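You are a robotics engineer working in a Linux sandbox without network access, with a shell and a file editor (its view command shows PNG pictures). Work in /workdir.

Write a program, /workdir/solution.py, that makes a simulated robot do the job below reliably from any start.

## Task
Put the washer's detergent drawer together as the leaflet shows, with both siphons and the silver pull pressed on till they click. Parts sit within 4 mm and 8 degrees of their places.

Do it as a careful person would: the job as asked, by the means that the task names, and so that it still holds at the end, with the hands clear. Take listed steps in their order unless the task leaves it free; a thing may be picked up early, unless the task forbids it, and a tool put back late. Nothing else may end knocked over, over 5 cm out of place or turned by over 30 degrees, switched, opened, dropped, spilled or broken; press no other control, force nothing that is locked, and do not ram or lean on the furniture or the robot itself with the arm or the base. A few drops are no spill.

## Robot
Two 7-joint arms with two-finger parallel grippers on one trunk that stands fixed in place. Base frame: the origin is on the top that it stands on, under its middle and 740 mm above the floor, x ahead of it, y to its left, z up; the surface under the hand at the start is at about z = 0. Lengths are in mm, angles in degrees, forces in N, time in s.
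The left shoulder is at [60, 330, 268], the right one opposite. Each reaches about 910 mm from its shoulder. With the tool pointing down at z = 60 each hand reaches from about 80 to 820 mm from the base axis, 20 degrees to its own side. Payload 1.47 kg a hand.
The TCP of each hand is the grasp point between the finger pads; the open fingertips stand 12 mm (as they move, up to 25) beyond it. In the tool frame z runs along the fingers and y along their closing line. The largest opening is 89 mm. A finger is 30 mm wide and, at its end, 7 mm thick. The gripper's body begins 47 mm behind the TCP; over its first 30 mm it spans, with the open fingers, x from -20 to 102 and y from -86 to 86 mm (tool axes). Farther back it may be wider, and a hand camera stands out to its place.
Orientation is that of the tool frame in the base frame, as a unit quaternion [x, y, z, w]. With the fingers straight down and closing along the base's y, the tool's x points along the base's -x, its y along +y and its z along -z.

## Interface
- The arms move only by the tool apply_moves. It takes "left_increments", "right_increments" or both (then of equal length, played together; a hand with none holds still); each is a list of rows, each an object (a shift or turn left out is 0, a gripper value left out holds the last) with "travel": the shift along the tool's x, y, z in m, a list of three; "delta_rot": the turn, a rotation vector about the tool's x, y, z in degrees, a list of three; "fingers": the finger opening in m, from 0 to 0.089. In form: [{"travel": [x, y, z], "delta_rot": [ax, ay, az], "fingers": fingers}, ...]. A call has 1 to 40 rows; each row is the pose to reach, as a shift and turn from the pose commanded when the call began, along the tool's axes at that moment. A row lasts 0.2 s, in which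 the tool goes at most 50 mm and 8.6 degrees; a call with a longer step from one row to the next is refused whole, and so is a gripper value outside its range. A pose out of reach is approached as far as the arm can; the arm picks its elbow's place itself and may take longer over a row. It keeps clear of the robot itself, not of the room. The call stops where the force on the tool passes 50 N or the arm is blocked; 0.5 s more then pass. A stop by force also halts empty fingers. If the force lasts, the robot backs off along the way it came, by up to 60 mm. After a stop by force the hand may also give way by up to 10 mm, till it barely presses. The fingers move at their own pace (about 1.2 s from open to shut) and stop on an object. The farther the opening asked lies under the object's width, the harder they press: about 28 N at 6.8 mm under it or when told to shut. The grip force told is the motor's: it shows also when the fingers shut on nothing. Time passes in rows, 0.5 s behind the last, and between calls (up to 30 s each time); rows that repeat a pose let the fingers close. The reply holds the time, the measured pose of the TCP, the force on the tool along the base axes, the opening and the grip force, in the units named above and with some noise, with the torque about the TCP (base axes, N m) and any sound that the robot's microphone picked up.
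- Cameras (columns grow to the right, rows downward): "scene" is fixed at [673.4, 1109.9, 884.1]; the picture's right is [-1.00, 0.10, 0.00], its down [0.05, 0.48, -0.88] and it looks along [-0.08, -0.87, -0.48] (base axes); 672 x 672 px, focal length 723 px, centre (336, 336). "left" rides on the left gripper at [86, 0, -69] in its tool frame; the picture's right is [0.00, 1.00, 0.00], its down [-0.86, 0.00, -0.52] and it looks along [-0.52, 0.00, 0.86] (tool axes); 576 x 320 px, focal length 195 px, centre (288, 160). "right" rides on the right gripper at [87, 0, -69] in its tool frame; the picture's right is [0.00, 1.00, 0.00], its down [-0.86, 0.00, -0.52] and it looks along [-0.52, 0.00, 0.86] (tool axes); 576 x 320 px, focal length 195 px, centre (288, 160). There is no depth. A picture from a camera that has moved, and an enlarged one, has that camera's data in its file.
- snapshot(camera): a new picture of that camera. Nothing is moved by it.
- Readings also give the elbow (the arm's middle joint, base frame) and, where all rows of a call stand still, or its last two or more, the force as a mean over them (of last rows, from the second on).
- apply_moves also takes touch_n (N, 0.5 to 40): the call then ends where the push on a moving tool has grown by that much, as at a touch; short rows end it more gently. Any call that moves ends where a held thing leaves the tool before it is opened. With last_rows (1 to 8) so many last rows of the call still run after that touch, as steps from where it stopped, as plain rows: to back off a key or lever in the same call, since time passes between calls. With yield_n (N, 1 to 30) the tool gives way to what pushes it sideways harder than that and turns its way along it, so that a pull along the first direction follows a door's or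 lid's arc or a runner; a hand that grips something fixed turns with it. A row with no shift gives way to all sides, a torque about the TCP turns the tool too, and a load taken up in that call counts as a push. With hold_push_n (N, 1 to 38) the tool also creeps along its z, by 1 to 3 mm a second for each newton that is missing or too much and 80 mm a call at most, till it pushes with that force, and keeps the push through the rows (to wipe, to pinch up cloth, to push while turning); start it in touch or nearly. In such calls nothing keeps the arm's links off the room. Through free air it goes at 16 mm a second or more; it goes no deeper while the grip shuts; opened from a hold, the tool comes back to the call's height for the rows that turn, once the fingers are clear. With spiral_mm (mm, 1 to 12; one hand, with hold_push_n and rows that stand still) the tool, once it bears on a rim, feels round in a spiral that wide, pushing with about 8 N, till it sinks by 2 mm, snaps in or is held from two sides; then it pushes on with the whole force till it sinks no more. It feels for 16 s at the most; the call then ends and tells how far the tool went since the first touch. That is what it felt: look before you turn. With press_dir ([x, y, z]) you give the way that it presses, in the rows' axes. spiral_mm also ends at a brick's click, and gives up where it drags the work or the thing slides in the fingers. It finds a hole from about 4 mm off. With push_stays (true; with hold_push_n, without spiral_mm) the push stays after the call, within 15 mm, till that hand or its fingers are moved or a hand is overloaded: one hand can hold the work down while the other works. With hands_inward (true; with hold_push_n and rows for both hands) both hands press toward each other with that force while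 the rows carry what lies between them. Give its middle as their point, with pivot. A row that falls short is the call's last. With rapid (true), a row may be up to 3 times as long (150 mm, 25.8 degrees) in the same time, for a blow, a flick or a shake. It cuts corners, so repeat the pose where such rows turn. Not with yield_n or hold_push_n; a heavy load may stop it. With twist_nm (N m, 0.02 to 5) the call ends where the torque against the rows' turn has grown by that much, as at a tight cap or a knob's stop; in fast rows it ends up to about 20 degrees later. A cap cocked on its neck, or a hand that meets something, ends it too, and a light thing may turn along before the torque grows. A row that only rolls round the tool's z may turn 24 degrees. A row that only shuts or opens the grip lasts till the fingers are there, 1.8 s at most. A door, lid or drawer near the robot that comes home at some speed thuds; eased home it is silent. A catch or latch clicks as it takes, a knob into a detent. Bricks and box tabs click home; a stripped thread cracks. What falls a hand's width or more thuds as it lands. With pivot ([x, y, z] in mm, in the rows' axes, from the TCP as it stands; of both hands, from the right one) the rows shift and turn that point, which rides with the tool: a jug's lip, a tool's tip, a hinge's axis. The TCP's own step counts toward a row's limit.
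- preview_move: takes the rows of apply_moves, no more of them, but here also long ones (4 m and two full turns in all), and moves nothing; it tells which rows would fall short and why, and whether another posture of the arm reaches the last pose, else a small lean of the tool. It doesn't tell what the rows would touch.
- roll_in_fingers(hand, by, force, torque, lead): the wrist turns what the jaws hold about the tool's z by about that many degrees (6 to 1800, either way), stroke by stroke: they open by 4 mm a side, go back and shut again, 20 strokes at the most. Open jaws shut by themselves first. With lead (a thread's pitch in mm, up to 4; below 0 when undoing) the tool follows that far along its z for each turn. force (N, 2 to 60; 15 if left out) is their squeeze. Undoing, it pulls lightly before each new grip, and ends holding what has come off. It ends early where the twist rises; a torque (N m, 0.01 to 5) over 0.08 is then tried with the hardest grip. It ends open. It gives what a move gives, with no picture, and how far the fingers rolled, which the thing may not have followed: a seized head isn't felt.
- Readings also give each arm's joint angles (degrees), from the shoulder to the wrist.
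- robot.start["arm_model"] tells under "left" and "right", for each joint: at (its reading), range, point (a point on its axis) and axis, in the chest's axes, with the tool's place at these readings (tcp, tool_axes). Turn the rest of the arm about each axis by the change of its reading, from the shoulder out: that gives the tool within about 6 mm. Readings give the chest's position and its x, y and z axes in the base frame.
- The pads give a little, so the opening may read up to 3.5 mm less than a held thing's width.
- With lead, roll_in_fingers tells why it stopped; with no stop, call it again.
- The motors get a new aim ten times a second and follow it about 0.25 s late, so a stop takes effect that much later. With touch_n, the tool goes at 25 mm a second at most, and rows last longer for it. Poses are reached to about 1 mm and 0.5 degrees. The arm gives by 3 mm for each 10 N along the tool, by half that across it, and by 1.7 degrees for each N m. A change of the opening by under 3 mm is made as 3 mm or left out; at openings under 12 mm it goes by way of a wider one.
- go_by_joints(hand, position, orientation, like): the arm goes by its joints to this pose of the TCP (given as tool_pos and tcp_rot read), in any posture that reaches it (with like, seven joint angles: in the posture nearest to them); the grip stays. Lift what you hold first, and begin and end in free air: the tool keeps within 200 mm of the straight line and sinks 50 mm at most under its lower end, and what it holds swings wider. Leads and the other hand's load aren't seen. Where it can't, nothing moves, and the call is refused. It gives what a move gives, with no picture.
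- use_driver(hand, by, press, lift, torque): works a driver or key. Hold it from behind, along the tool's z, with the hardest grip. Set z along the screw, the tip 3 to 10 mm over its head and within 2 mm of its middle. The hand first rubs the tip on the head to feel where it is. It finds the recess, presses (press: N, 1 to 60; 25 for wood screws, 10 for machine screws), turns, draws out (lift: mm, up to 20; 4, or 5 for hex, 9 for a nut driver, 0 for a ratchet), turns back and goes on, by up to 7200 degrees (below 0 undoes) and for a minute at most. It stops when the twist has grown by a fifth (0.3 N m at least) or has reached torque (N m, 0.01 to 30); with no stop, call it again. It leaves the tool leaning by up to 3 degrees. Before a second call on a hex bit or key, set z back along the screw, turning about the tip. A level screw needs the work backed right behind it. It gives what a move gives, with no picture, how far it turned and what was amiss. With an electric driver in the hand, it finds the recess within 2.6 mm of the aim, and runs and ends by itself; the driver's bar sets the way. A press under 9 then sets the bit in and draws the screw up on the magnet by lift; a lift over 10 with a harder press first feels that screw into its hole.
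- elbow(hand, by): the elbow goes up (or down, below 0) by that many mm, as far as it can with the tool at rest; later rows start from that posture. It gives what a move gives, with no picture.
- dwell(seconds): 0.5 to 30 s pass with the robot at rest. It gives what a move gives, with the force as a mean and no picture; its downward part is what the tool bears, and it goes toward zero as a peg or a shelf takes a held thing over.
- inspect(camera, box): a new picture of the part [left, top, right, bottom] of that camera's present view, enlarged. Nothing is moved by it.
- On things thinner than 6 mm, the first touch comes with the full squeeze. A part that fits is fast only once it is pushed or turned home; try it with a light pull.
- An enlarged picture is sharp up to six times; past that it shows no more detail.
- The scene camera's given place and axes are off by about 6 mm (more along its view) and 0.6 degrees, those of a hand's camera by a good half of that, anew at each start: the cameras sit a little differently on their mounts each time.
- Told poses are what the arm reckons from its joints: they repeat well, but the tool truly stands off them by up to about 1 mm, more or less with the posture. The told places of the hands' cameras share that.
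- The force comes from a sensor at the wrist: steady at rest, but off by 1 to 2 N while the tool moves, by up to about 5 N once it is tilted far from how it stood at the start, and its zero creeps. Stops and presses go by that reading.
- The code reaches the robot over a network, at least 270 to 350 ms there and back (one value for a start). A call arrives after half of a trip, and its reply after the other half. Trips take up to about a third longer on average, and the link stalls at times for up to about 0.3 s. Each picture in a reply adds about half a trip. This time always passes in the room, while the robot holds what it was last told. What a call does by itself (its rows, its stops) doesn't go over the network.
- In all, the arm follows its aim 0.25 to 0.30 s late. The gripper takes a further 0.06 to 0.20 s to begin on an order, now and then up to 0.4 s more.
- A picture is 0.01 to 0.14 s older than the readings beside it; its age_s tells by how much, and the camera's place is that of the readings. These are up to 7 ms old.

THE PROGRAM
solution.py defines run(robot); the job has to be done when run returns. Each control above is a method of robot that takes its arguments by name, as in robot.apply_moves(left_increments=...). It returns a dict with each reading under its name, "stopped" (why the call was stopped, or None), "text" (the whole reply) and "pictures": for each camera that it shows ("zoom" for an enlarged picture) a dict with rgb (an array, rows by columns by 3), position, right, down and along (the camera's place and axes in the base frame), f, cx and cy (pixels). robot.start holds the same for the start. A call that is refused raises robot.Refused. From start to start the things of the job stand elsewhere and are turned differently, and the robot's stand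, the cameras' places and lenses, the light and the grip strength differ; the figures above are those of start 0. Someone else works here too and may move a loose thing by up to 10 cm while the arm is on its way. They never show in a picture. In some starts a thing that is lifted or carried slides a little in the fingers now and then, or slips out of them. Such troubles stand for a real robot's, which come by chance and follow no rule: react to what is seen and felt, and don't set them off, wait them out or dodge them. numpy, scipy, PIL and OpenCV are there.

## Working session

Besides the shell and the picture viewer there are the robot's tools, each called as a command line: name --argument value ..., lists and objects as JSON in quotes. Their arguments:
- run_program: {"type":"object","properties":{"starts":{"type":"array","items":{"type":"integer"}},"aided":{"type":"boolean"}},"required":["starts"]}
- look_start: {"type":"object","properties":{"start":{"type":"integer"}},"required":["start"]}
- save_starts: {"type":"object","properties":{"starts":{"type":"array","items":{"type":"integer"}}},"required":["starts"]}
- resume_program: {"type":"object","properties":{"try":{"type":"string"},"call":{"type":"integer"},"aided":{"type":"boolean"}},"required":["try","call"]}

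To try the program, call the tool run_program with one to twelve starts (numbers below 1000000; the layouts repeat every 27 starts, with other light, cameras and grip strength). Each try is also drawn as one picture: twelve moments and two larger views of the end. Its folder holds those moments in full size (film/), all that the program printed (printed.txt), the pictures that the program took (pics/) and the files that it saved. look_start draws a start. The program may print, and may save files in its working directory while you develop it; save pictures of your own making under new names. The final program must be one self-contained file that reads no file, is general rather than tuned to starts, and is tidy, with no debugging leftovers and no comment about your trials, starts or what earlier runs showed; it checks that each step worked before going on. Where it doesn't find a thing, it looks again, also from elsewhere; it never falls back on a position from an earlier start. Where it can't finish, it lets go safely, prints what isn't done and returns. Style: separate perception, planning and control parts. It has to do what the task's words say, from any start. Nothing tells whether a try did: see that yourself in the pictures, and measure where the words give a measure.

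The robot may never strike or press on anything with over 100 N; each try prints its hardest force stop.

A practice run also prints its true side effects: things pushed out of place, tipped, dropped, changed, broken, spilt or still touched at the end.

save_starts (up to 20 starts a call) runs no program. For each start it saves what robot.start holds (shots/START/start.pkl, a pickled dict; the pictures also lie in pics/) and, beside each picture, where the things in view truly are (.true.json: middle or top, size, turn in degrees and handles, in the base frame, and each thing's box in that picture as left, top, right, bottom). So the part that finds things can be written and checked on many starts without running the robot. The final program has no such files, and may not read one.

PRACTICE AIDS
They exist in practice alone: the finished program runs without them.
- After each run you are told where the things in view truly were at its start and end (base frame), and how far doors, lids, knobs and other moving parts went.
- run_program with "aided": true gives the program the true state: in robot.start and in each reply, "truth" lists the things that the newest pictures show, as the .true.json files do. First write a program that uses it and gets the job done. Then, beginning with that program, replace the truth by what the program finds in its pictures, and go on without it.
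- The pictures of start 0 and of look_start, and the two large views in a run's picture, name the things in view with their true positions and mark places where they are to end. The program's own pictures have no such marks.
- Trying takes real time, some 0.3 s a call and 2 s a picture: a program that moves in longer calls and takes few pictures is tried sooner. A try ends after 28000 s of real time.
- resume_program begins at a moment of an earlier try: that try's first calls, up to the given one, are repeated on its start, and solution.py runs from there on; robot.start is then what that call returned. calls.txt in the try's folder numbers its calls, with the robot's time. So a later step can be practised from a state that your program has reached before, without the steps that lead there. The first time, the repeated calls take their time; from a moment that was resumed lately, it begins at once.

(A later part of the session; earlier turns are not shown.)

```bash
cd /workdir && cat src/vision.py
```

```text
# ======================================================================================================================
# Perception
# ======================================================================================================================
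FAINT_EDGE = 0.04
# How far a guessed pose may be off, in shifts and turns: of a camera's mount, of a part, of a thing flat on the table.
MOUNT_PLAY = (5, 5, 5, 0.5, 0.5, 0.5)
LOOSE = (8, 8, 8, 12, 12, 12)
FLAT = (8, 8, 0.3, 0.1, 0.1, 5)
BASE_PLAY = (1.2, 1.2, 0.4, 0.1, 0.1, 0.5)
# Hue, its spread, and the saturations at which a colour begins and is full.
HUES = {"pink": (20, 20, 0.08, 0.2), "purple": (68, 18, 0.1, 0.25), "blue": (138, 22, 0.15, 0.3),
        "teal": (190, 16, 0.15, 0.3), "green": (232, 16, 0.15, 0.35), "yellow": (277, 9, 0.25, 0.5),
        "orange": (298, 12, 0.45, 0.75), "wood": (300, 20, 0.08, 0.18)}
COLOURLESS = {"white", "silver", "dark"}


def _ramp(value, zero, one):
    return np.clip((value - zero) / (one - zero), 0, 1)


class View:
    """A picture from a hand's camera, whose told place is corrected by that hand's `mount`."""

    def __init__(self, picture, hand):
        self.hand, self.tool = hand, hand.tool
        self.gripper = Thing("gripper", gripper_shape(round(hand.width)), "dark", pose=hand.tool)
        self.loads = [replace(hand.part)] if hand.part else []
        self.f, self.centre = picture["f"], np.array([picture["cx"], picture["cy"]]) - 0.5
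        axes = np.array([picture["right"], picture["down"], picture["along"]]).T
        self.told = pose(picture["position"], Rotation.from_matrix(axes).as_matrix())
        self.rgb, self.size = picture["rgb"], np.array(picture["rgb"].shape[1::-1])
        self._masked_with = self._clear = None

    @property
    def camera(self):
        return self.told @ self.hand.mount

    def project(self, points):
        q = apply(inverse(self.camera), points)
        return self.centre + self.f * q[..., :2] / np.maximum(q[..., 2:], 8)

    def grain(self, point):
        """The size of a pixel at this point."""
        return max(apply(inverse(self.camera), point)[2], 40) / self.f

    def silhouette(self, solids, at, margin):
        mask = np.zeros(self.size[::-1], np.uint8)
        for solid in solids:
            corners = np.clip(self.project(apply(at, solid.skin(400.0))), -9000, 9000)
            hull = cv2.convexHull(corners.round().astype(np.int32))
            cv2.fillConvexPoly(mask, hull, 1)
            cv2.polylines(mask, [hull], True, 1, 1 + 2 * int(margin))
        return mask > 0

    def drawing(self, thing):
        """Where the thing's edges run in the picture."""
        mask = np.zeros(self.size[::-1], np.uint8)
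        points, tangents, *_ = thing.shape.visible_edges(apply(inverse(thing.pose), self.camera[:3, 3]))
        ends = self.project(apply(thing.pose, points[:, None] + 0.6 * thing.shape.step * np.stack([tangents, -tangents], 1)))
        return cv2.polylines(mask, np.clip(ends, -9000, 9000).round().astype(np.int32), False, 1, 1 + int(self.f / 150)) > 0

    @property
    def clear(self):
        """Where the gripper doesn't cover the picture."""
        if self._masked_with is not self.hand.mount:
            covered = self.silhouette(self.gripper.shape.solids, self.tool, 2 + self.f / 100)
            self._masked_with, self._clear = self.hand.mount, ~covered
        return self._clear

    def tones(self):
        return np.log(cv2.GaussianBlur(self.rgb.astype(np.float32), (0, 0), 0.8) + 20)

    def chroma(self):
        """Red and blue against green."""
        return self.tones[..., ::2] - self.tones[..., 1:2]

    def likeness(self, colour):
        """How well each pixel has a colour, from 0 to 1."""
        red, blue = cv2.split(self.chroma() - self.hand.white)
        saturation, hue = cv2.cartToPolar(red, blue, angleInDegrees=True)
        if colour in HUES:
            middle, spread, faint, full = HUES[colour]
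            return _ramp(np.abs((hue - middle + 180) % 360 - 180), 1.5 * spread, spread) * _ramp(saturation, faint, full)
        light = self.tones[..., 1] - np.percentile(self.tones[::4, ::4, 1], 60)
        if colour == "dark":
            return _ramp(light, 0.35, -0.1) * _ramp(saturation, 0.45, 0.2)
        return _ramp(saturation, 0.28, 0.14) * _ramp(light, -0.6, 0.3)

    def grain_lines(self):
        """Each pixel's edge as a vector of twice its angle, so that clutter cancels out in a blur."""
        gx, gy = (cv2.Sobel(self.tones, cv2.CV_32F, *order, scale=1 / 8) for order in ((1, 0), (0, 1)))
        xx, yy, xy = (cv2.transform(a * b, np.ones((1, 3))) for a, b in ((gx, gx), (gy, gy), (gx, gy)))
        return np.dstack([xx - yy, 2 * xy]) / (xx + yy + (2 * FAINT_EDGE) ** 2)[..., None]

    def shows(self, points):
        """Which points lie in the picture and clear of the gripper; at the fingers they may be in front of it."""
        pixels, local = self.project(points), apply(inverse(self.tool), points)
        x, y = np.clip(pixels.round(), 0, self.size - 1).astype(int).T
        clear = self.clear[y, x]
        doubtful = ~clear & (np.abs(local) < (70, 100, 75)).all(axis=1)
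        if doubtful.any():
            eye = apply(inverse(self.tool), self.camera[:3, 3])
            clear[doubtful] = ~self.gripper.shape.pierced(eye, local[doubtful] + 1.5 * (X + Z))
            clear[doubtful] &= ~self.gripper.shape.pierced(eye, local[doubtful] - 1.5 * (X + Z))
        return clear & ((pixels > 2) & (pixels < self.size - 3)).all(axis=1)


def _sample(image, pixels):
    return cv2.remap(image, pixels.astype(np.float32), None, cv2.INTER_LINEAR, borderMode=cv2.BORDER_REPLICATE)


@dataclass
class Match:
    """Points on a thing's edges, the picture's normals to them, and how far off and how plain the picture's edges are."""
    view: View
    points: np.ndarray
    normals: np.ndarray
    offsets: np.ndarray
    strengths: np.ndarray
    outline: np.ndarray


def match_edges(view, shape, at, reach, others):
    """Looks for the picture's edges within about `reach` mm of those that the shape would show at this pose."""
    eye = view.camera[:3, 3]
    points, tangents, outward, outline, _ = shape.visible_edges(apply(inverse(at), eye))
    keep = view.shows(apply(at, points))
    for other in (*others, *view.loads):
        if keep.any() and other.shape is not shape:
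            local = inverse(other.pose)
            keep[keep] = ~other.shape.pierced(apply(local, eye), apply(local @ at, points[keep]))
    if not keep.any():
        return None
    points, tangents, outward = apply(at, points[keep]), tangents[keep] @ at[:3, :3].T, outward[keep] @ at[:3, :3].T
    pixels = view.project(points)
    along = unit(view.project(points + 0.1 * tangents) - pixels)
    normals = along[:, ::-1] * (1, -1)
    normals *= np.sign(((view.project(points + 0.1 * outward) - pixels) * normals).sum(1))[:, None]
    sigma = max(reach / view.grain(points.mean(axis=0)), 1.0)
    steps = np.arange(-int(2.5 * sigma + 3), int(2.5 * sigma + 3) + 1)
    lines = pixels[:, None] + steps[:, None] * normals[:, None]
    profiles = sum(_sample(view.tones, lines + k * along[:, None]) for k in (-2.5, 0, 2.5)) / 3
    slope, steps = np.linalg.norm(profiles[:, 2:] - profiles[:, :-2], axis=2) / 2, steps[1:-1]
    peaks = np.zeros_like(slope)
    peaks[:, 1:-1] = slope[:, 1:-1] * ((slope[:, 1:-1] >= slope[:, 2:]) & (slope[:, 1:-1] > slope[:, :-2]))
    plain = peaks ** 2 / (peaks ** 2 + FAINT_EDGE ** 2)
    best = np.clip((np.sqrt(plain * peaks / (peaks + 0.2)) * np.exp(-0.5 * (steps / sigma) ** 2)).argmax(axis=1), 1, len(steps) - 2)
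    rows = np.arange(len(best))
    a, b, c = (slope[rows, best + k] for k in (-1, 0, 1))
    offsets = steps[best] + np.clip(0.5 * (a - c) / np.minimum(a - 2 * b + c, -1e-6), -1, 1)
    return Match(view, points, normals, offsets, plain[rows, best], outline[keep])


def _jacobians(match, pivot):
    """How the edge points move along their normals (in pixels) with a twist of the thing, and of the camera."""
    camera = match.view.camera
    q = apply(inverse(camera), match.points)
    n = match.normals
    g = np.c_[n, -(n * q[:, :2]).sum(1) / q[:, 2]] * match.view.f / q[:, 2:]
    world = g @ camera[:3, :3].T
    return np.c_[world, np.radians(cross(match.points - pivot, world))], -np.c_[g, np.radians(cross(q, g))]


def _solve(jacobian, offsets, weights, noise, stiffness, pull):
    """The step that best explains the offsets, with little heed to those far off, against a Gaussian prior."""
    step = np.zeros(len(pull))
    for _ in range(5):
        heed = weights / (1 + ((offsets - jacobian @ step) / noise) ** 2) ** 2 / noise ** 2
        step = np.linalg.solve(jacobian.T @ (jacobian * heed[:, None]) + stiffness,
                               jacobian.T @ (heed * offsets) + stiffness @ pull)
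    return step


def fit(shape, guess, views, play, reaches, others=(), axes=np.eye(3), hands=(), trust=np.inf):
    """Moves a shape from a guessed pose onto the pictures' edges, and corrects the mounts of `hands` along with it.

    `play` tells how far the guess may be off, in shifts and turns along `axes`. A picture counts as no more than
    `trust` separate measurements.
    """
    at, centre = guess, pose(shape.middle)
    frame = np.kron(np.eye(2), axes)
    stiffness = np.diag(np.r_[np.zeros(6), np.tile(1 / np.array(MOUNT_PLAY) ** 2, len(hands))])
    stiffness[:6, :6] = frame @ np.diag(1 / np.array(play, float) ** 2) @ frame.T
    for reach in reaches:
        matches = [m for m in (match_edges(view, shape, at, reach, others) for view in views) if m]
        if not matches:
            break
        pivot, rows, noise = apply(at, shape.middle), [], []
        for m in matches:
            by_thing, by_camera = _jacobians(m, pivot)
            rows.append(np.hstack([by_thing] + [by_camera * (hand is m.view.hand) for hand in hands]))
            noise.append(np.full(len(by_thing), np.hypot(0.8 * reach / m.view.grain(pivot), 0.7)))
        pull = np.concatenate([twist_between(at @ centre, guess @ centre)]
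                              + [twist_between(np.eye(4), inverse(hand.mount)) for hand in hands])
        weights = np.concatenate([m.strengths * min(0.3, trust / (m.strengths.sum() + 1)) for m in matches])
        step = _solve(np.vstack(rows), np.concatenate([m.offsets for m in matches]), weights, np.concatenate(noise),
                      stiffness, pull)
        at = nudged(at @ centre, step[:6]) @ inverse(centre)
        for hand, twist in zip(hands, step[6:].reshape(-1, 6)):
            hand.mount = hand.mount @ nudged(np.eye(4), twist)
    return at


def support(shape, at, views, others=(), reach=0.5):
    """The share of the shape's edges in view that the pictures bear out, and how many samples were in view."""
    hits, weights = 0.0, 0.0
    for view in views:
        m = match_edges(view, shape, at, reach, others)
        if m:
            sigma = np.hypot(reach / view.grain(m.points.mean(axis=0)), 0.6)
            weight = np.where(m.outline, 1.0, 0.5)
            hits += (weight * m.strengths * np.exp(-0.5 * (m.offsets / sigma) ** 2)).sum()
            weights += weight.sum()
    return hits / (weights + 5), weights


class Probe:
    """Scores many poses of a thing at once, by blurred maps of the pictures' edges and of the thing's colour."""

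    def __init__(self, thing, views, others):
        self.thing, self.views, self.maps = thing, views, {}
        shape = thing.shape
        seen = np.zeros(len(shape.edges))
        for rest, (a, b) in itertools.product(thing.rests, ((0, 0.1), (1, 0.3), (-1, -0.3), (0.3, -1), (-0.3, 1))):
            seen[shape.visible_edges(shape.middle + 900 * rest.T @ (0.7 * a, 0.7 * b, 1))[4]] += 1
        rng = np.random.default_rng(0)
        e = shape.edges[np.argsort(rng.random(len(seen)) ** (1 / (seen + 1e-6)))[-int(70 + shape.radius):]]
        tangents, n1, n2, self.sides = e[:, 3:6], e[:, 6:9], e[:, 9:12], e[:, 13].astype(np.float32)
        points = e[:, :3] + 0.7 * e[:, 12:13] * (n1 + n2) * (self.sides == 0)[:, None]
        bulge = ((shape.skin @ unit(n1 + n2).T).max(axis=0) - (points * unit(n1 + n2)).sum(1))
        self.on_hull = ((bulge < 4) | (self.sides != 0)).astype(np.float32)
        self.limbs = (e[:, 12] * self.sides).astype(np.float32)
        self.points = np.c_[points, np.ones(len(e))].T.astype(np.float32)
        self.lines = np.c_[cross(points, tangents), tangents].T.astype(np.float32)
        self.faces = [np.c_[n, -(n * points).sum(1)].T.astype(np.float32) for n in (n1, n2, cross(n1 + n2, tangents))]
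        body = shape.skin[rng.choice(len(shape.skin), 24)]
        self.body = np.c_[shape.middle + 0.9 * (body - shape.middle), np.ones(24)].T.astype(np.float32)
        self.layers = [self._layers(view, others) for view in views]

    def _layers(self, view, others):
        """Maps of the edges and the colour that no known thing accounts for, and of where the thing could show."""
        free, edges, colour = view.clear.copy(), view.grain_lines(), view.likeness(self.thing.colour)
        for other in (*others, *view.loads):
            if other.name == "leaflet" or other in view.loads or other.colour == self.thing.colour == "wood":
                free &= ~view.silhouette(other.shape.solids, other.pose, 1)
            elif other.colour == self.thing.colour or {other.colour, self.thing.colour} <= COLOURLESS:
                colour *= ~view.silhouette(other.shape.solids, other.pose, 1)
            if other.colour != "wood":
                edges *= ~view.drawing(other)[..., None]
        return np.dstack([edges, colour, np.ones(free.shape, np.float32)]) * free[..., None]

    def _blurred(self, k, sigma):
        """Edge vectors with the colour's gradient; colour with openness; and the maps' shrinkage."""
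        sigma = 1.3 ** round(np.log(max(sigma, 1.0)) / np.log(1.3))
        if (k, sigma) not in self.maps:
            shrink = 2 ** int(np.clip(np.log2(sigma / 1.5), 0, 4))
            small = cv2.resize(self.layers[k], None, fx=1 / shrink, fy=1 / shrink, interpolation=cv2.INTER_AREA)
            small = cv2.GaussianBlur(small, (0, 0), sigma / shrink)
            lines = small[..., :2] * max(1.0, 0.7 * sigma)
            lines /= np.maximum(np.linalg.norm(lines, axis=2, keepdims=True), 1)
            colour = small[..., 2] / np.maximum(small[..., 3], 0.05)
            slope = [-2.5 * sigma / shrink * g * small[..., 3] for g in np.gradient(colour)[::-1]]
            self.maps[k, sigma] = np.dstack([lines] + slope).astype(np.float32), small[..., 2:].copy(), shrink
        return self.maps[k, sigma]

    def _pixels(self, view, q, shrink):
        scale = view.f / shrink / np.maximum(q[:, 2], 30)
        cx, cy = ((view.centre + 0.5) / shrink - 0.5).tolist()
        return q[:, 0] * scale + cx, q[:, 1] * scale + cy, scale

    def _view_sums(self, k, poses, blur):
        view = self.views[k]
        local = (inverse(view.camera) @ poses)[:, :3].astype(np.float32)
        rot, shift = local[..., :3], local[..., 3]
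        lines, colours, shrink = self._blurred(k, blur * view.f / max(np.median(shift[:, 2]), 60))
        x, y, scale = self._pixels(view, (local.reshape(-1, 4) @ self.points).reshape(len(poses), 3, -1), shrink)
        skew = cross(shift[:, None], rot.transpose(0, 2, 1)).transpose(0, 2, 1)
        nx, ny = (np.c_[rot[:, i], skew[:, i]] @ self.lines for i in (0, 1))
        norm = 1 / (np.hypot(nx, ny) + 1e-3)
        nx, ny = nx * norm, ny * norm
        eye = np.c_[-np.einsum("nij,ni->nj", rot, shift), np.ones(len(poses), np.float32)]
        f1, f2, outward = (eye @ face for face in self.faces)
        limb = self.sides != 0
        x, y = x + nx * self.limbs * scale, y + ny * self.limbs * scale
        found = cv2.remap(lines, x, y, cv2.INTER_LINEAR)
        free = cv2.remap(colours, x, y, cv2.INTER_LINEAR)[..., 1]
        shown, rim = limb | (f1 > 0) | (f2 > 0), (limb | (f1 * f2 < 0)) * self.on_hull
        agree = (found[..., 0] * (nx * nx - ny * ny) + found[..., 1] * 2 * nx * ny) * shown
        contrast = (found[..., 2] * nx + found[..., 3] * ny) * np.where(limb, self.sides, np.sign(outward)) * rim
        x, y, _ = self._pixels(view, (local.reshape(-1, 4) @ self.body).reshape(len(poses), 3, -1), shrink)
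        fill = cv2.remap(colours, x, y, cv2.INTER_LINEAR)
        return np.array([[a.mean(axis=1) for a in sums] for sums in (
            (agree, contrast, fill[..., 0]), (free * shown + 0.07, free * rim + 0.03, fill[..., 1] + 0.1))])

    def scores(self, poses, blur):
        sums = np.zeros((2, 3, len(poses)))
        middles = poses[:, :3, :3] @ self.thing.shape.middle + poses[:, :3, 3]
        for k, view in enumerate(self.views):
            beyond = (np.abs(view.project(middles) - view.size / 2) - view.size / 2).max(axis=1)
            shown = np.flatnonzero(beyond < 0.5 * self.thing.shape.radius * view.f / 300)
            for rows in np.array_split(shown, len(shown) // 1500 + 1) if len(shown) else ():
                sums[..., rows] += self._view_sums(k, poses[rows], blur)
        heed = (0.8, 0.1, 0.1) if self.thing.colour in ("silver", "dark") else (0.45, 0.3, 0.25)
        doubt = np.array([[0.3], [0.12], [0.5]]) * max(1, len(self.views) / 5)
        sunk = np.maximum(-3 - (poses[:, 2].astype(np.float32) @ self.points).min(axis=1), 0)
        return heed @ (sums[0] / (sums[1] + doubt)) - sunk / 80

    def interest(self, points):
        """How much of the thing's colour, with edges to it, shows around each point."""
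        total, seen = np.zeros(len(points)), np.full(len(points), 0.5)
        for view, layers in zip(self.views, self.layers):
            near = cv2.dilate(layers[..., 2].copy(), np.ones((3, 3), np.uint8))
            marks = np.dstack([np.hypot(layers[..., 0], layers[..., 1]) * near, layers[..., 3]])
            pixels = view.project(points)
            inside = view.shows(points)
            if inside.any():
                size = 3 + int(1.6 * self.thing.shape.radius / view.grain(points[inside].mean(axis=0)))
                x, y = pixels[inside].astype(int).T
                marks = cv2.blur(marks, (size, size))[y, x]
                total[inside] += marks[:, 0]
                seen[inside] += marks[:, 1]
        return total / seen

    def climb(self, poses, blur, freedoms):
        """One step uphill for each pose, in those of its shifts and turns that are free."""
        middle, rows = self.thing.shape.middle, np.arange(len(poses))
        stride = 0.6 * blur * np.repeat([1, np.degrees(1.4 / self.thing.shape.radius)], 3)

        def moved(steps):
            twists = steps * stride
            out = np.repeat(poses[:, None], steps.shape[1], axis=1)
            spins = Rotation.from_rotvec(twists[..., 3:].reshape(-1, 3), degrees=True).as_matrix()
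            out[..., :3, :3] = spins.reshape(len(poses), -1, 3, 3) @ out[..., :3, :3]
            out[..., :3, 3] += twists[..., :3] + (poses[:, None, :3, :3] - out[..., :3, :3]) @ middle
            return out, self.scores(out.reshape(-1, 4, 4), blur).reshape(len(poses), -1)

        axes = np.eye(6)[list(freedoms)]
        near, near_scores = moved(np.tile(np.vstack([axes, -axes]), (len(poses), 1, 1)))
        uphill = unit((near_scores[:, :len(axes)] - near_scores[:, len(axes):]) @ axes)
        far, far_scores = moved(uphill[:, None] * np.array([0, 0.5, 1.2, 2.2])[:, None])
        scores = np.c_[near_scores, far_scores]
        best = scores.argmax(axis=1)
        return np.concatenate([near, far], axis=1)[rows, best], scores[rows, best]


def _distinct(thing, poses, scores, apart, count):
    """The best poses that differ from each other in place or turn."""
    order = np.argsort(-scores)[:4000]
    poses, kept = poses[order], []
    middles = poses[:, :3, :3] @ thing.shape.middle + poses[:, :3, 3]
    while len(poses) and len(kept) < count:
        kept.append(poses[0])
        axis, roll = poses[:, :3, 2] @ poses[0, :3, 2], poses[:, :3, 0] @ poses[0, :3, 0]
        roll = roll if thing.twins == 1 else np.abs(roll) if thing.twins == 2 else axis
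        other = (np.linalg.norm(middles - middles[0], axis=1) > apart) | (np.minimum(axis, roll) < 0.92)
        poses, middles = poses[other], middles[other]
    return np.array(kept)


def _laid(thing, at, floors):
    """The pose eased into the nearest way of lying, on each of the floors."""
    rot = thing.eased(at)
    level = pose(apply(at, thing.shape.middle) - rot @ thing.shape.middle, rot)
    lowest = apply(level, thing.shape.skin)[:, 2].min()
    return [shifted(level, (floor - lowest) * Z) for floor in floors if abs(floor - lowest) < 7]


def _sunk(points, known):
    """How deep the points reach into the table or a board."""
    floor = np.zeros(len(points))
    for board in (t for t in known if t.colour == "wood"):
        floor[(np.abs(apply(inverse(board.pose), points)[:, :2]) < board.shape.high[:2] - 4).all(axis=1)] = BOARD_TOP
    return (floor - points[:, 2]).max()


def search(thing, views, centres, radius, known, floors=(5,), hints=()):
    """The pose of a thing within `radius` of one of the `centres` that the pictures bear out best, and its support."""
    shape, loose = thing.shape, isinstance(thing, Part)
    probe = Probe(thing, views, known)
    blur = float(np.clip(shape.radius / 7, 4, 14))
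    centres = np.atleast_2d(centres)[:, :2]
    spans = [np.arange(along.min() - radius, along.max() + radius + 1, 1.4 * blur) for along in centres.T]
    cells = np.stack(np.meshgrid(*spans, floors), -1).reshape(-1, 3)
    cells = cells[np.linalg.norm(cells[:, None, :2] - centres, axis=2).min(axis=1) <= radius]
    interest = probe.interest(cells + shape.middle[2] * Z)
    cells = cells[np.argsort(-interest)[:min(2500, max(1, (interest >= 0.4 * interest.max()).sum()))]]
    starts = []
    for rest in thing.rests:
        sweep = 360 / thing.twins if abs(rest[2, 2]) > 0.99 else 360
        lift = ((shape.middle - shape.skin) @ rest[2]).max()
        for yaw in np.arange(0, sweep, np.degrees(1.4 * blur / shape.radius)):
            poses = np.tile(pose(rot=turn(Z, yaw) @ rest), (len(cells), 1, 1))
            poses[:, :3, 3] = cells + lift * Z - poses[0, :3, :3] @ shape.middle
            starts.append(poses)
    starts = np.concatenate(starts)
    poses = _distinct(thing, starts, probe.scores(starts, blur), 2.2 * blur, 48)
    for shrink, count in ((1, 48), (0.7, 32), (0.5, 20), (0.35, 14), (0.22, 10 if loose else 5)):
        for _ in range(3):
            poses, scores = probe.climb(poses, shrink * blur, range(6) if loose else (0, 1, 5))
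        poses = _distinct(thing, poses, scores + 0.7 * probe.scores(poses, blur), blur, count)

    def tried(guess, reaches):
        at = fit(shape, guess, views, LOOSE if loose else FLAT, reaches, known)
        share, count = support(shape, at, views, known)
        likely = 0.12 * (at[2, 2] > 0.98) - max(_sunk(apply(at, shape.skin), known) - 2.5, 0) / 20
        return (share + probe.scores(at[None], 1.5)[0]) * (count + 1) ** 0.1 + loose * likely, at, share

    results = sorted((tried(guess, (2, 1.4, 1, 0.7, 0.5)) for guess in [*poses, *hints]), key=lambda r: -r[0])
    if loose:
        best = results[0][1]
        beside = [shifted(best, side * axis * shape.radius / 13) for side in SIDES for axis in best[:3, :3].T]
        results += [tried(guess, (2, 1.4, 1, 0.7, 0.5)) for guess in beside]
        results += [tried(guess, (1, 0.7, 0.5, 0.4)) for r in results[:3] for guess in _laid(thing, r[1], (0, BOARD_TOP))]
    DEBUG[:] = sorted(results, key=lambda r: -r[0])  # dev
    return max(results, key=lambda r: r[0])[1:]
DEBUG = []  # dev
```

```bash
cd /workdir && cat src/geom.py build.py dev_tail.py show.sh odd.sh
```

```text
"""Assembles the washer's detergent drawer. Lengths are in mm, angles in degrees, poses are 4 x 4 matrices."""
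import collections
import contextlib
import functools
import itertools
from dataclasses import dataclass, field, replace

import cv2
import numpy as np
from scipy.spatial.transform import Rotation

cv2.setNumThreads(1)

# ======================================================================================================================
# Geometry
# ======================================================================================================================
X, Y, Z = np.eye(3)


def unit(v):
    v = np.asarray(v, float)
    return v / np.maximum(np.linalg.norm(v, axis=-1, keepdims=True), 1e-12)


def cross(a, b):
    return a[..., [1, 2, 0]] * b[..., [2, 0, 1]] - a[..., [2, 0, 1]] * b[..., [1, 2, 0]]


def turn(axis, by=1.0):
    """Rotation matrix of the rotation vector axis * by."""
    return Rotation.from_rotvec(np.asarray(axis, float) * by, degrees=True).as_matrix()


def rotvec(rot):
    return Rotation.from_matrix(rot).as_rotvec(degrees=True)


def pose(position=(0, 0, 0), rot=None):
    out = np.eye(4)
    out[:3, 3] = position
    if rot is not None:
        out[:3, :3] = rot
    return out


def inverse(t):
    return pose(-t[:3, :3].T @ t[:3, 3], t[:3, :3].T)


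def apply(t, points):
    return np.asarray(points, float) @ t[:3, :3].T + t[:3, 3]


def shifted(t, by):
    return pose(t[:3, 3] + by, t[:3, :3])


def nudged(t, twist):
    """The pose shifted by twist[:3] and turned about its own origin by twist[3:], both in the outer frame."""
    return pose(t[:3, 3] + twist[:3], turn(twist[3:]) @ t[:3, :3])


def twist_between(a, b):
    return np.r_[b[:3, 3] - a[:3, 3], rotvec(b[:3, :3] @ a[:3, :3].T)]


def gap(a, b):
    """Distance and angle between two poses."""
    twist = twist_between(a, b)
    return np.linalg.norm(twist[:3]), np.linalg.norm(twist[3:])


def yaw_of(t):
    return np.degrees(np.arctan2(t[1, 0], t[0, 0]))


def angle(a, b):
    return np.degrees(np.arccos(np.clip(np.dot(a, b), -1, 1)))


class Box:
    """A block given by its extents, optionally placed by a pose; `bevel` rounds its edges (along x, y and z)."""

    def __init__(self, xs, ys, zs, bevel=0.3, at=None):
        limits = np.sort(np.array([xs, ys, zs], float), axis=1)
        self.half = (limits[:, 1] - limits[:, 0]) / 2
        self.frame = (np.eye(4) if at is None else at) @ pose(limits.mean(axis=1))
        self.bevel = np.broadcast_to(bevel, 3)

    def planes(self):
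        normals = np.vstack([self.frame[:3, :3].T, -self.frame[:3, :3].T])
        return normals, normals @ self.frame[:3, 3] + np.tile(self.half, 2)

    def distance(self, points):
        over = np.abs(apply(inverse(self.frame), points)) - self.half
        return np.linalg.norm(np.maximum(over, 0), axis=-1) + np.minimum(over.max(axis=-1), 0)

    def skin(self, step):
        axes = [np.linspace(-h, h, int(np.ceil(2 * h / step)) + 1) for h in self.half]
        grid = np.stack(np.meshgrid(*axes), -1).reshape(-1, 3)
        return apply(self.frame, grid[(np.abs(grid) >= self.half - 1e-6).any(axis=1)])

    def edges(self, step):
        """Rows of: centre of the rounding, tangent, both faces' normals, radius, limb side (0 for a true edge)."""
        rows, axes = [], self.frame[:3, :3].T
        for k, (a, b) in itertools.product(range(3), itertools.product((-1, 1), repeat=2)):
            i, j, r = (k + 1) % 3, (k + 2) % 3, self.bevel[k]
            length = max(self.half[k] - max(self.bevel[i], self.bevel[j]), 0)
            count = max(int(2 * length / step + 0.6), 2 if length > 0.8 else 0)
            for s in ((np.arange(count) + 0.5) / max(count, 1) * 2 - 1) * length:
                centre = s * axes[k] + a * (self.half[i] - r) * axes[i] + b * (self.half[j] - r) * axes[j]
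                rows.append(np.r_[self.frame[:3, 3] + centre, axes[k], a * axes[i], b * axes[j], r, 0])
        return rows


class Rod:
    """An upright cylinder."""

    def __init__(self, x, y, radius, zs, bevel=0.3):
        self.centre = np.array([x, y, np.mean(zs)])
        self.radius, self.half, self.bevel = radius, abs(zs[1] - zs[0]) / 2, bevel

    @staticmethod
    def _ring(count):
        angles = np.arange(count) * 2 * np.pi / count
        return np.c_[np.cos(angles), np.sin(angles), 0 * angles]

    def planes(self):
        normals = np.vstack([self._ring(12), Z, -Z])
        return normals, normals @ self.centre + np.r_[np.full(12, 0.965 * self.radius), self.half, self.half]

    def distance(self, points):
        d = points - self.centre
        over = np.stack([np.hypot(d[..., 0], d[..., 1]) - self.radius, np.abs(d[..., 2]) - self.half], -1)
        return np.linalg.norm(np.maximum(over, 0), axis=-1) + np.minimum(over.max(axis=-1), 0)

    def skin(self, step):
        ring = self._ring(max(8, int(2 * np.pi * self.radius / step))) * self.radius
        heights = np.linspace(-self.half, self.half, int(np.ceil(2 * self.half / step)) + 1)
        return self.centre + np.vstack([ring + h * Z for h in heights] + [self.half * Z, -self.half * Z])

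    def edges(self, step):
        rows, r = [], self.bevel
        for out, end in itertools.product(self._ring(2 * int(np.pi * self.radius / step + 3.77)), (-1, 1)):
            centre = self.centre + (self.radius - r) * out + end * (self.half - r) * Z
            rows.append(np.r_[centre, cross(Z, out), out, end * Z, r, 0])
        count = int(2 * self.half / step + 0.77)
        for s, side in itertools.product(((np.arange(count) + 0.5) / count * 2 - 1) * (self.half - r), (-1, 1)):
            rows.append(np.r_[self.centre + s * Z, Z, X, Y, self.radius, side])
        return rows


class Shape:
    """A union of convex solids."""

    def __init__(self, solids, step=3.0):
        self.solids, self.step = solids, step
        planes = [s.planes() for s in solids]
        self.normals = np.vstack([n for n, _ in planes]).astype(np.float32)
        self.offsets = np.concatenate([d for _, d in planes]).astype(np.float32)
        self.first_plane = np.cumsum([0] + [len(d) for _, d in planes[:-1]])
        self.skin = np.vstack([s.skin(6.0) for s in solids])
        self.low, self.high = self.skin.min(axis=0), self.skin.max(axis=0)
        self.middle = (self.low + self.high) / 2
        self.radius = np.linalg.norm(self.skin - self.middle, axis=1).max()
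        self._edges = None

    def distance(self, points):
        return np.min([s.distance(points) for s in self.solids], axis=0)

    @property
    def edges(self):
        """Samples of the convex edges and round limbs that lie on the union's surface."""
        if self._edges is None:
            rows = np.array([row for s in self.solids for row in s.edges(self.step)])
            centre, n1, n2, r, limb = rows[:, :3], rows[:, 6:9], rows[:, 9:12], rows[:, 12:13], rows[:, 13] != 0
            corner = centre + r * (n1 + n2)
            beside = [corner + 0.1 * (a * n1 + b * n2) for a, b in ((1, 1), (1, -1), (-1, 1))]
            free = np.all([self.distance(p) > 0 for p in beside], axis=0)
            self._edges = rows[np.where(limb, self.distance(centre + (r + 0.1) * X) > 0, free)]
        return self._edges

    def pierced(self, eye, points, beyond=False):
        """Whether the lines of sight from eye to the points (or on past them) pass through the shape."""
        room = self.offsets - self.normals @ eye.astype(np.float32)
        rate = (points - eye).astype(np.float32) @ self.normals.T
        with np.errstate(divide="ignore", invalid="ignore"):
            at = room / rate
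        enter = np.maximum.reduceat(np.where(rate < 0, at, 0), self.first_plane, axis=1)
        leave = np.minimum.reduceat(np.where(rate >= 0, at, np.inf), self.first_plane, axis=1)
        return (np.maximum(enter, 0) < np.minimum(leave, np.inf if beyond else 1)).any(axis=1)

    def visible_edges(self, eye):
        """Points, tangents and outward directions of the edges seen from eye, and which of them are outline."""
        e = self.edges
        centre, tangent, n1, n2, r, side = e[:, :3], e[:, 3:6], e[:, 6:9], e[:, 9:12], e[:, 12:13], e[:, 13]
        sight = unit(eye - centre)
        across = unit(cross(tangent, sight))
        f1, f2, limb = (n1 * sight).sum(1), (n2 * sight).sum(1), side != 0
        across *= np.where(limb, side, np.sign((across * (n1 + n2)).sum(1)))[:, None]
        contour = limb | (f1 * f2 < 0)
        points = centre + r * np.where(contour[:, None], across, unit(n1 + n2))
        probe = np.where(limb[:, None], centre + (r + 0.2) * across, centre + (r + 0.1) * (n1 + n2))
        crease = (np.minimum(f1, f2) > 0) & (r[:, 0] < 2)
        index = np.flatnonzero((contour | crease) & (np.abs((tangent * sight).sum(1)) < 0.97))
        index = index[~self.pierced(eye, probe[index])]
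        outline = contour[index] & ~self.pierced(eye, probe[index] + 0.6 * across[index], beyond=True)
        return points[index], tangent[index], across[index], outline, index
"""build.py final | dev [stop_at] [state.pkl]"""
import sys,base64,re,zlib
src=''.join(open(f'/workdir/src/{f}.py').read() for f in 'geom parts vision scene kin room grasp hand look job'.split())
if sys.argv[1]=='final':
    src=''.join(l for l in src.splitlines(True) if not l.rstrip().endswith('# dev')).replace(' as e:',':')
else:
    stop=sys.argv[2] if len(sys.argv)>2 and sys.argv[2]!='-' else ''
    res=base64.b64encode(zlib.compress(open(sys.argv[3],'rb').read())).decode() if len(sys.argv)>3 else ''
    src+=open('/workdir/dev_tail.py').read().replace("pickle.loads(__import__('base64').b64decode(RESUME))","pickle.loads(__import__('zlib').decompress(__import__('base64').b64decode(RESUME)))")+f'STOP_AT={stop!r}\nRESUME={res!r}\n'
compile(src,'solution.py','exec'); open('/workdir/solution.py','w').write(src); print(len(src.splitlines()),'lines')


# ---- development harness (never part of the final program)
import pickle, time, traceback, copy, os
np.set_printoptions(precision=2, suppress=True, linewidth=220)
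DEV = dict(calls=0, truth={}, time=0, views=[], t0=time.time())
TN = {'shell': 'detergent drawer shell', 'leaflet': 'detergent drawer leaflet', 'front panel': 'drawer front panel', 'silver pull': 'silver drawer pull'}
def _fmt(a):
    if isinstance(a, (float, np.floating)): return f'{a:.2f}'
    if isinstance(a, list): return '[' + ' '.join(_fmt(x) for x in a) + ']'
    return ' '.join(str(a).split())
_print = print
def log(*a):
    with open('log.txt', 'a') as f: _print(f"[{DEV['calls']} v{len(DEV['views']) - 1} {DEV['time']:.0f}s]", *map(_fmt, a), file=f)
def print(*a): log('PRINT', *a); _print(f"[{DEV['calls']}]", *[str(x)[:600 if 'Traceback' not in str(x) else 3000][-700:] for x in a])
def verdict():
    T = DEV['truth']; s = T.get('detergent drawer shell')
    if not s: return
    sc = Scene(); R = turn(Z, s['yaw']); sc.shell.pose = pose(s['centre'] - R @ sc.shell.shape.middle, R); out = []
    for p in sc.parts:
        p.pose = p.base.pose @ pose(p.seat); t = T.get(TN.get(p.name, p.name))
        if t:
            d = np.linalg.norm(p.middle - t['centre']); y = abs((t['yaw'] - s['yaw'] + 180 / p.twins) % (360 / p.twins) - 180 / p.twins) * (p.twins < 3)
            out.append((d, max(y, t['tilt']), p.name))
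    print('TRUE worst', f"{max(out)[0]:.1f} mm {max(out)[2]}, {max(o[1] for o in out):.0f} deg; off:", [o[2] for o in out if o[0] > 3.5 or o[1] > 7], f'real {time.time() - DEV["t0"]:.0f}s')
def truth(t, at):
    tr = DEV['truth'].get(TN.get(t.name, t.name))
    if not tr or at is None: return ''
    d = apply(at, t.shape.middle) - tr['centre']
    return f"|T d={np.round(d, 1)} tilt {angle(at[:3, 2], Z):.0f}/{tr['tilt']:.0f} dyaw {(yaw_of(at) - tr['yaw'] + 180 / t.twins) % (360 / t.twins) - 180 / t.twins:.1f}"
def describe(tr):
    g, a, b = tr.grip, tr.taking, tr.leaving
    return (f"{tr.reach.hand.name} to {'seat' if b.goal.is_seat else b.goal.pose[:3, 3].round()} cost {tr.cost:.1f} grip {g.cost:.1f} w{g.width:.0f} pick tilt {angle(a.tool[:3, 2], -Z):.0f} camup {a.tool[2, 0] > 0} open {a.opening} c{a.cost:.1f}"
            f" | place tilt {angle(b.tool[:3, 2], -Z):.0f} open {b.opening} drop {b.drop} c{b.cost:.1f}")
class Spy:
    def __init__(s, robot): s._r = robot; s.start = robot.start; s.Refused = robot.Refused; s._see(robot.start)
    def _see(s, r):
        DEV['time'] = r.get('time', DEV['time'])
        for t in r.get('truth') or []: 
            o = DEV['truth'].get(t['name']); DEV['truth'][t['name']] = t
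            if o and ('leaflet' in t['name'] or 'board' in t['name'] or 'shell' in t['name']) and np.linalg.norm(np.subtract(o['centre'], t['centre'])) > 3.5: log('SHIFT', t['name'], o['centre'], t['centre'])
    def __getattr__(s, name):
        def call(**k):
            r = getattr(s._r, name)(**k); s._see(r); DEV['calls'] += 1
            if r.get('stopped') and ('touch_n' not in k or 'changed by as much' not in r['stopped']) and 'spiral_mm' not in k: log('STOPPED', name, r['stopped'])
            tr = DEV['truth'].get('detergent drawer leaflet')
            if tr and 'job' in DEV and 'left_joint angles' in r:
                lf = DEV['job'].scene.leaflet; R = turn(Z, tr['yaw']); inv = inverse(pose(tr['centre'] - R @ lf.shape.middle, R))
                for h in DEV['job'].arms.hands:
                    q = np.array(r[h.name + '_joint angles']); d = lf.shape.distance(apply(inv, h.arm.housing(q))).min()
                    if d < DEV.get('near', 15) - 1: DEV['near'] = d; log('NEAR LEAFLET', name, h.name, d, q)
            for key in r:
                if ('sound' in key or 'heard' in key) and r[key]: log('SOUND', key, r[key])
            return r
        return call
_view_init = View.__init__
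def _logged_init(s, picture, hand):
    _view_init(s, picture, hand)
    z = {k: v for k, v in picture.items() if k != 'rgb'}
    z.update(png=cv2.imencode('.png', picture['rgb'])[1], hand=hand.name, tool=hand.tool, width=hand.width, mount=hand.mount, white=hand.white, call=DEV['calls'], truth=dict(DEV['truth']),
             poses={t.name: t.pose for t in DEV['job'].scene.known()} if 'job' in DEV else {})
    s.index = len(DEV['views']); DEV['views'].append(z)
View.__init__ = _logged_init
def checkpoint(job, tag):
    state = dict(calls=DEV['calls'], things={t.name: (t.pose, getattr(t, 'fitted', False)) for t in job.scene.known()}, start=DEV['start'],
                 hands={h.name: (h.mount, h.white, h.home, h.tool, h.joints, h.width) for h in job.arms.hands})
    pickle.dump(state, open(f'state_{DEV["calls"]}.pkl', 'wb')); log('CHECKPOINT', tag, f'real {time.time() - DEV["t0"]:.0f}s')
_job_init, _fit_part, _prepare, _run = Job.__init__, Job.fit_part, Job.prepare, run
def _init(s, robot): _job_init(s, robot); DEV['job'] = s
def _fit(s, part):
    if part.fitted: return
    if STOP_AT and STOP_AT in part.name: raise Setback('dev stop')
    checkpoint(s, part.name); _fit_part(s, part)
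def _resume(s):
    st = DEV['state']
    for t in (s.scene.leaflet, *s.scene.boards, s.scene.shell, *s.scene.parts):
        if t.name in st['things']: t.pose, t.fitted = st['things'][t.name]; t.clicked = t.fitted and t.clicks
    for h in s.arms.hands: h.mount, h.white, h.home, h.tool, h.joints, h.width = st['hands'][h.name]
    DEV['calls'] = st['calls']
Job.__init__, Job.fit_part = _init, _fit
_picture = Hand.picture
def _pic(s, target=None, radius=None):
    v = _picture(s, target, radius); tr = DEV['truth'].get('detergent drawer leaflet')
    if tr and DEV['calls'] < 40 and DEV.get('leaf', 0) < 2:
        R = turn(Z, tr['yaw']); lf = DEV['job'].scene.leaflet; P = pose(tr['centre'] - R @ lf.shape.middle, R)
        c = apply(P, [(x, y, z) for x in (115, 165) for y, z in ((-92, 14), (-60, 70))])
        if v.shows(c).all(): DEV['leaf'] = DEV.get('leaf', 0) + 1; _picture(s, c.mean(axis=0), 45); DEV['views'][-1]['leaf'] = P
    return v
Hand.picture = _pic
def run(robot):
    spy = Spy(robot)
    if RESUME:
        DEV['state'] = pickle.loads(__import__('base64').b64decode(RESUME)); spy.start = DEV['state']['start']; Job.prepare = _resume
    DEV['start'] = {k: v for k, v in spy.start.items() if k not in ('text', 'truth', 'pictures')}
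    DEV['start']['pictures'] = {n: dict(p, rgb=np.zeros(p['rgb'].shape, bool)[..., :1].astype(np.uint8)) for n, p in spy.start['pictures'].items() if n != 'scene'}
    try: _run(spy)
    except Exception: print(traceback.format_exc())
    verdict(); log('END', f'real {time.time() - DEV["t0"]:.0f}s')
    pickle.dump((DEV['views'], DEV['truth']), open('log.pkl', 'wb'))
#!/bin/bash
# show.sh run [grep -v pattern] [width]
grep -vE "${2:-recheck}" runs/$1/log.txt | cut -c1-${3:-230}
#!/bin/bash
for r in runs/$1*; do echo "== $r"; grep -E "${2:-PRINT|SPIRAL|MOVED|STOPPED|SHIFT|NEAR|off posture|CHECK .* False|FINAL .* False|plan .* to \[|SOUND.*[^p]$}" $r/log.txt | cut -c1-${3:-170}; done
```

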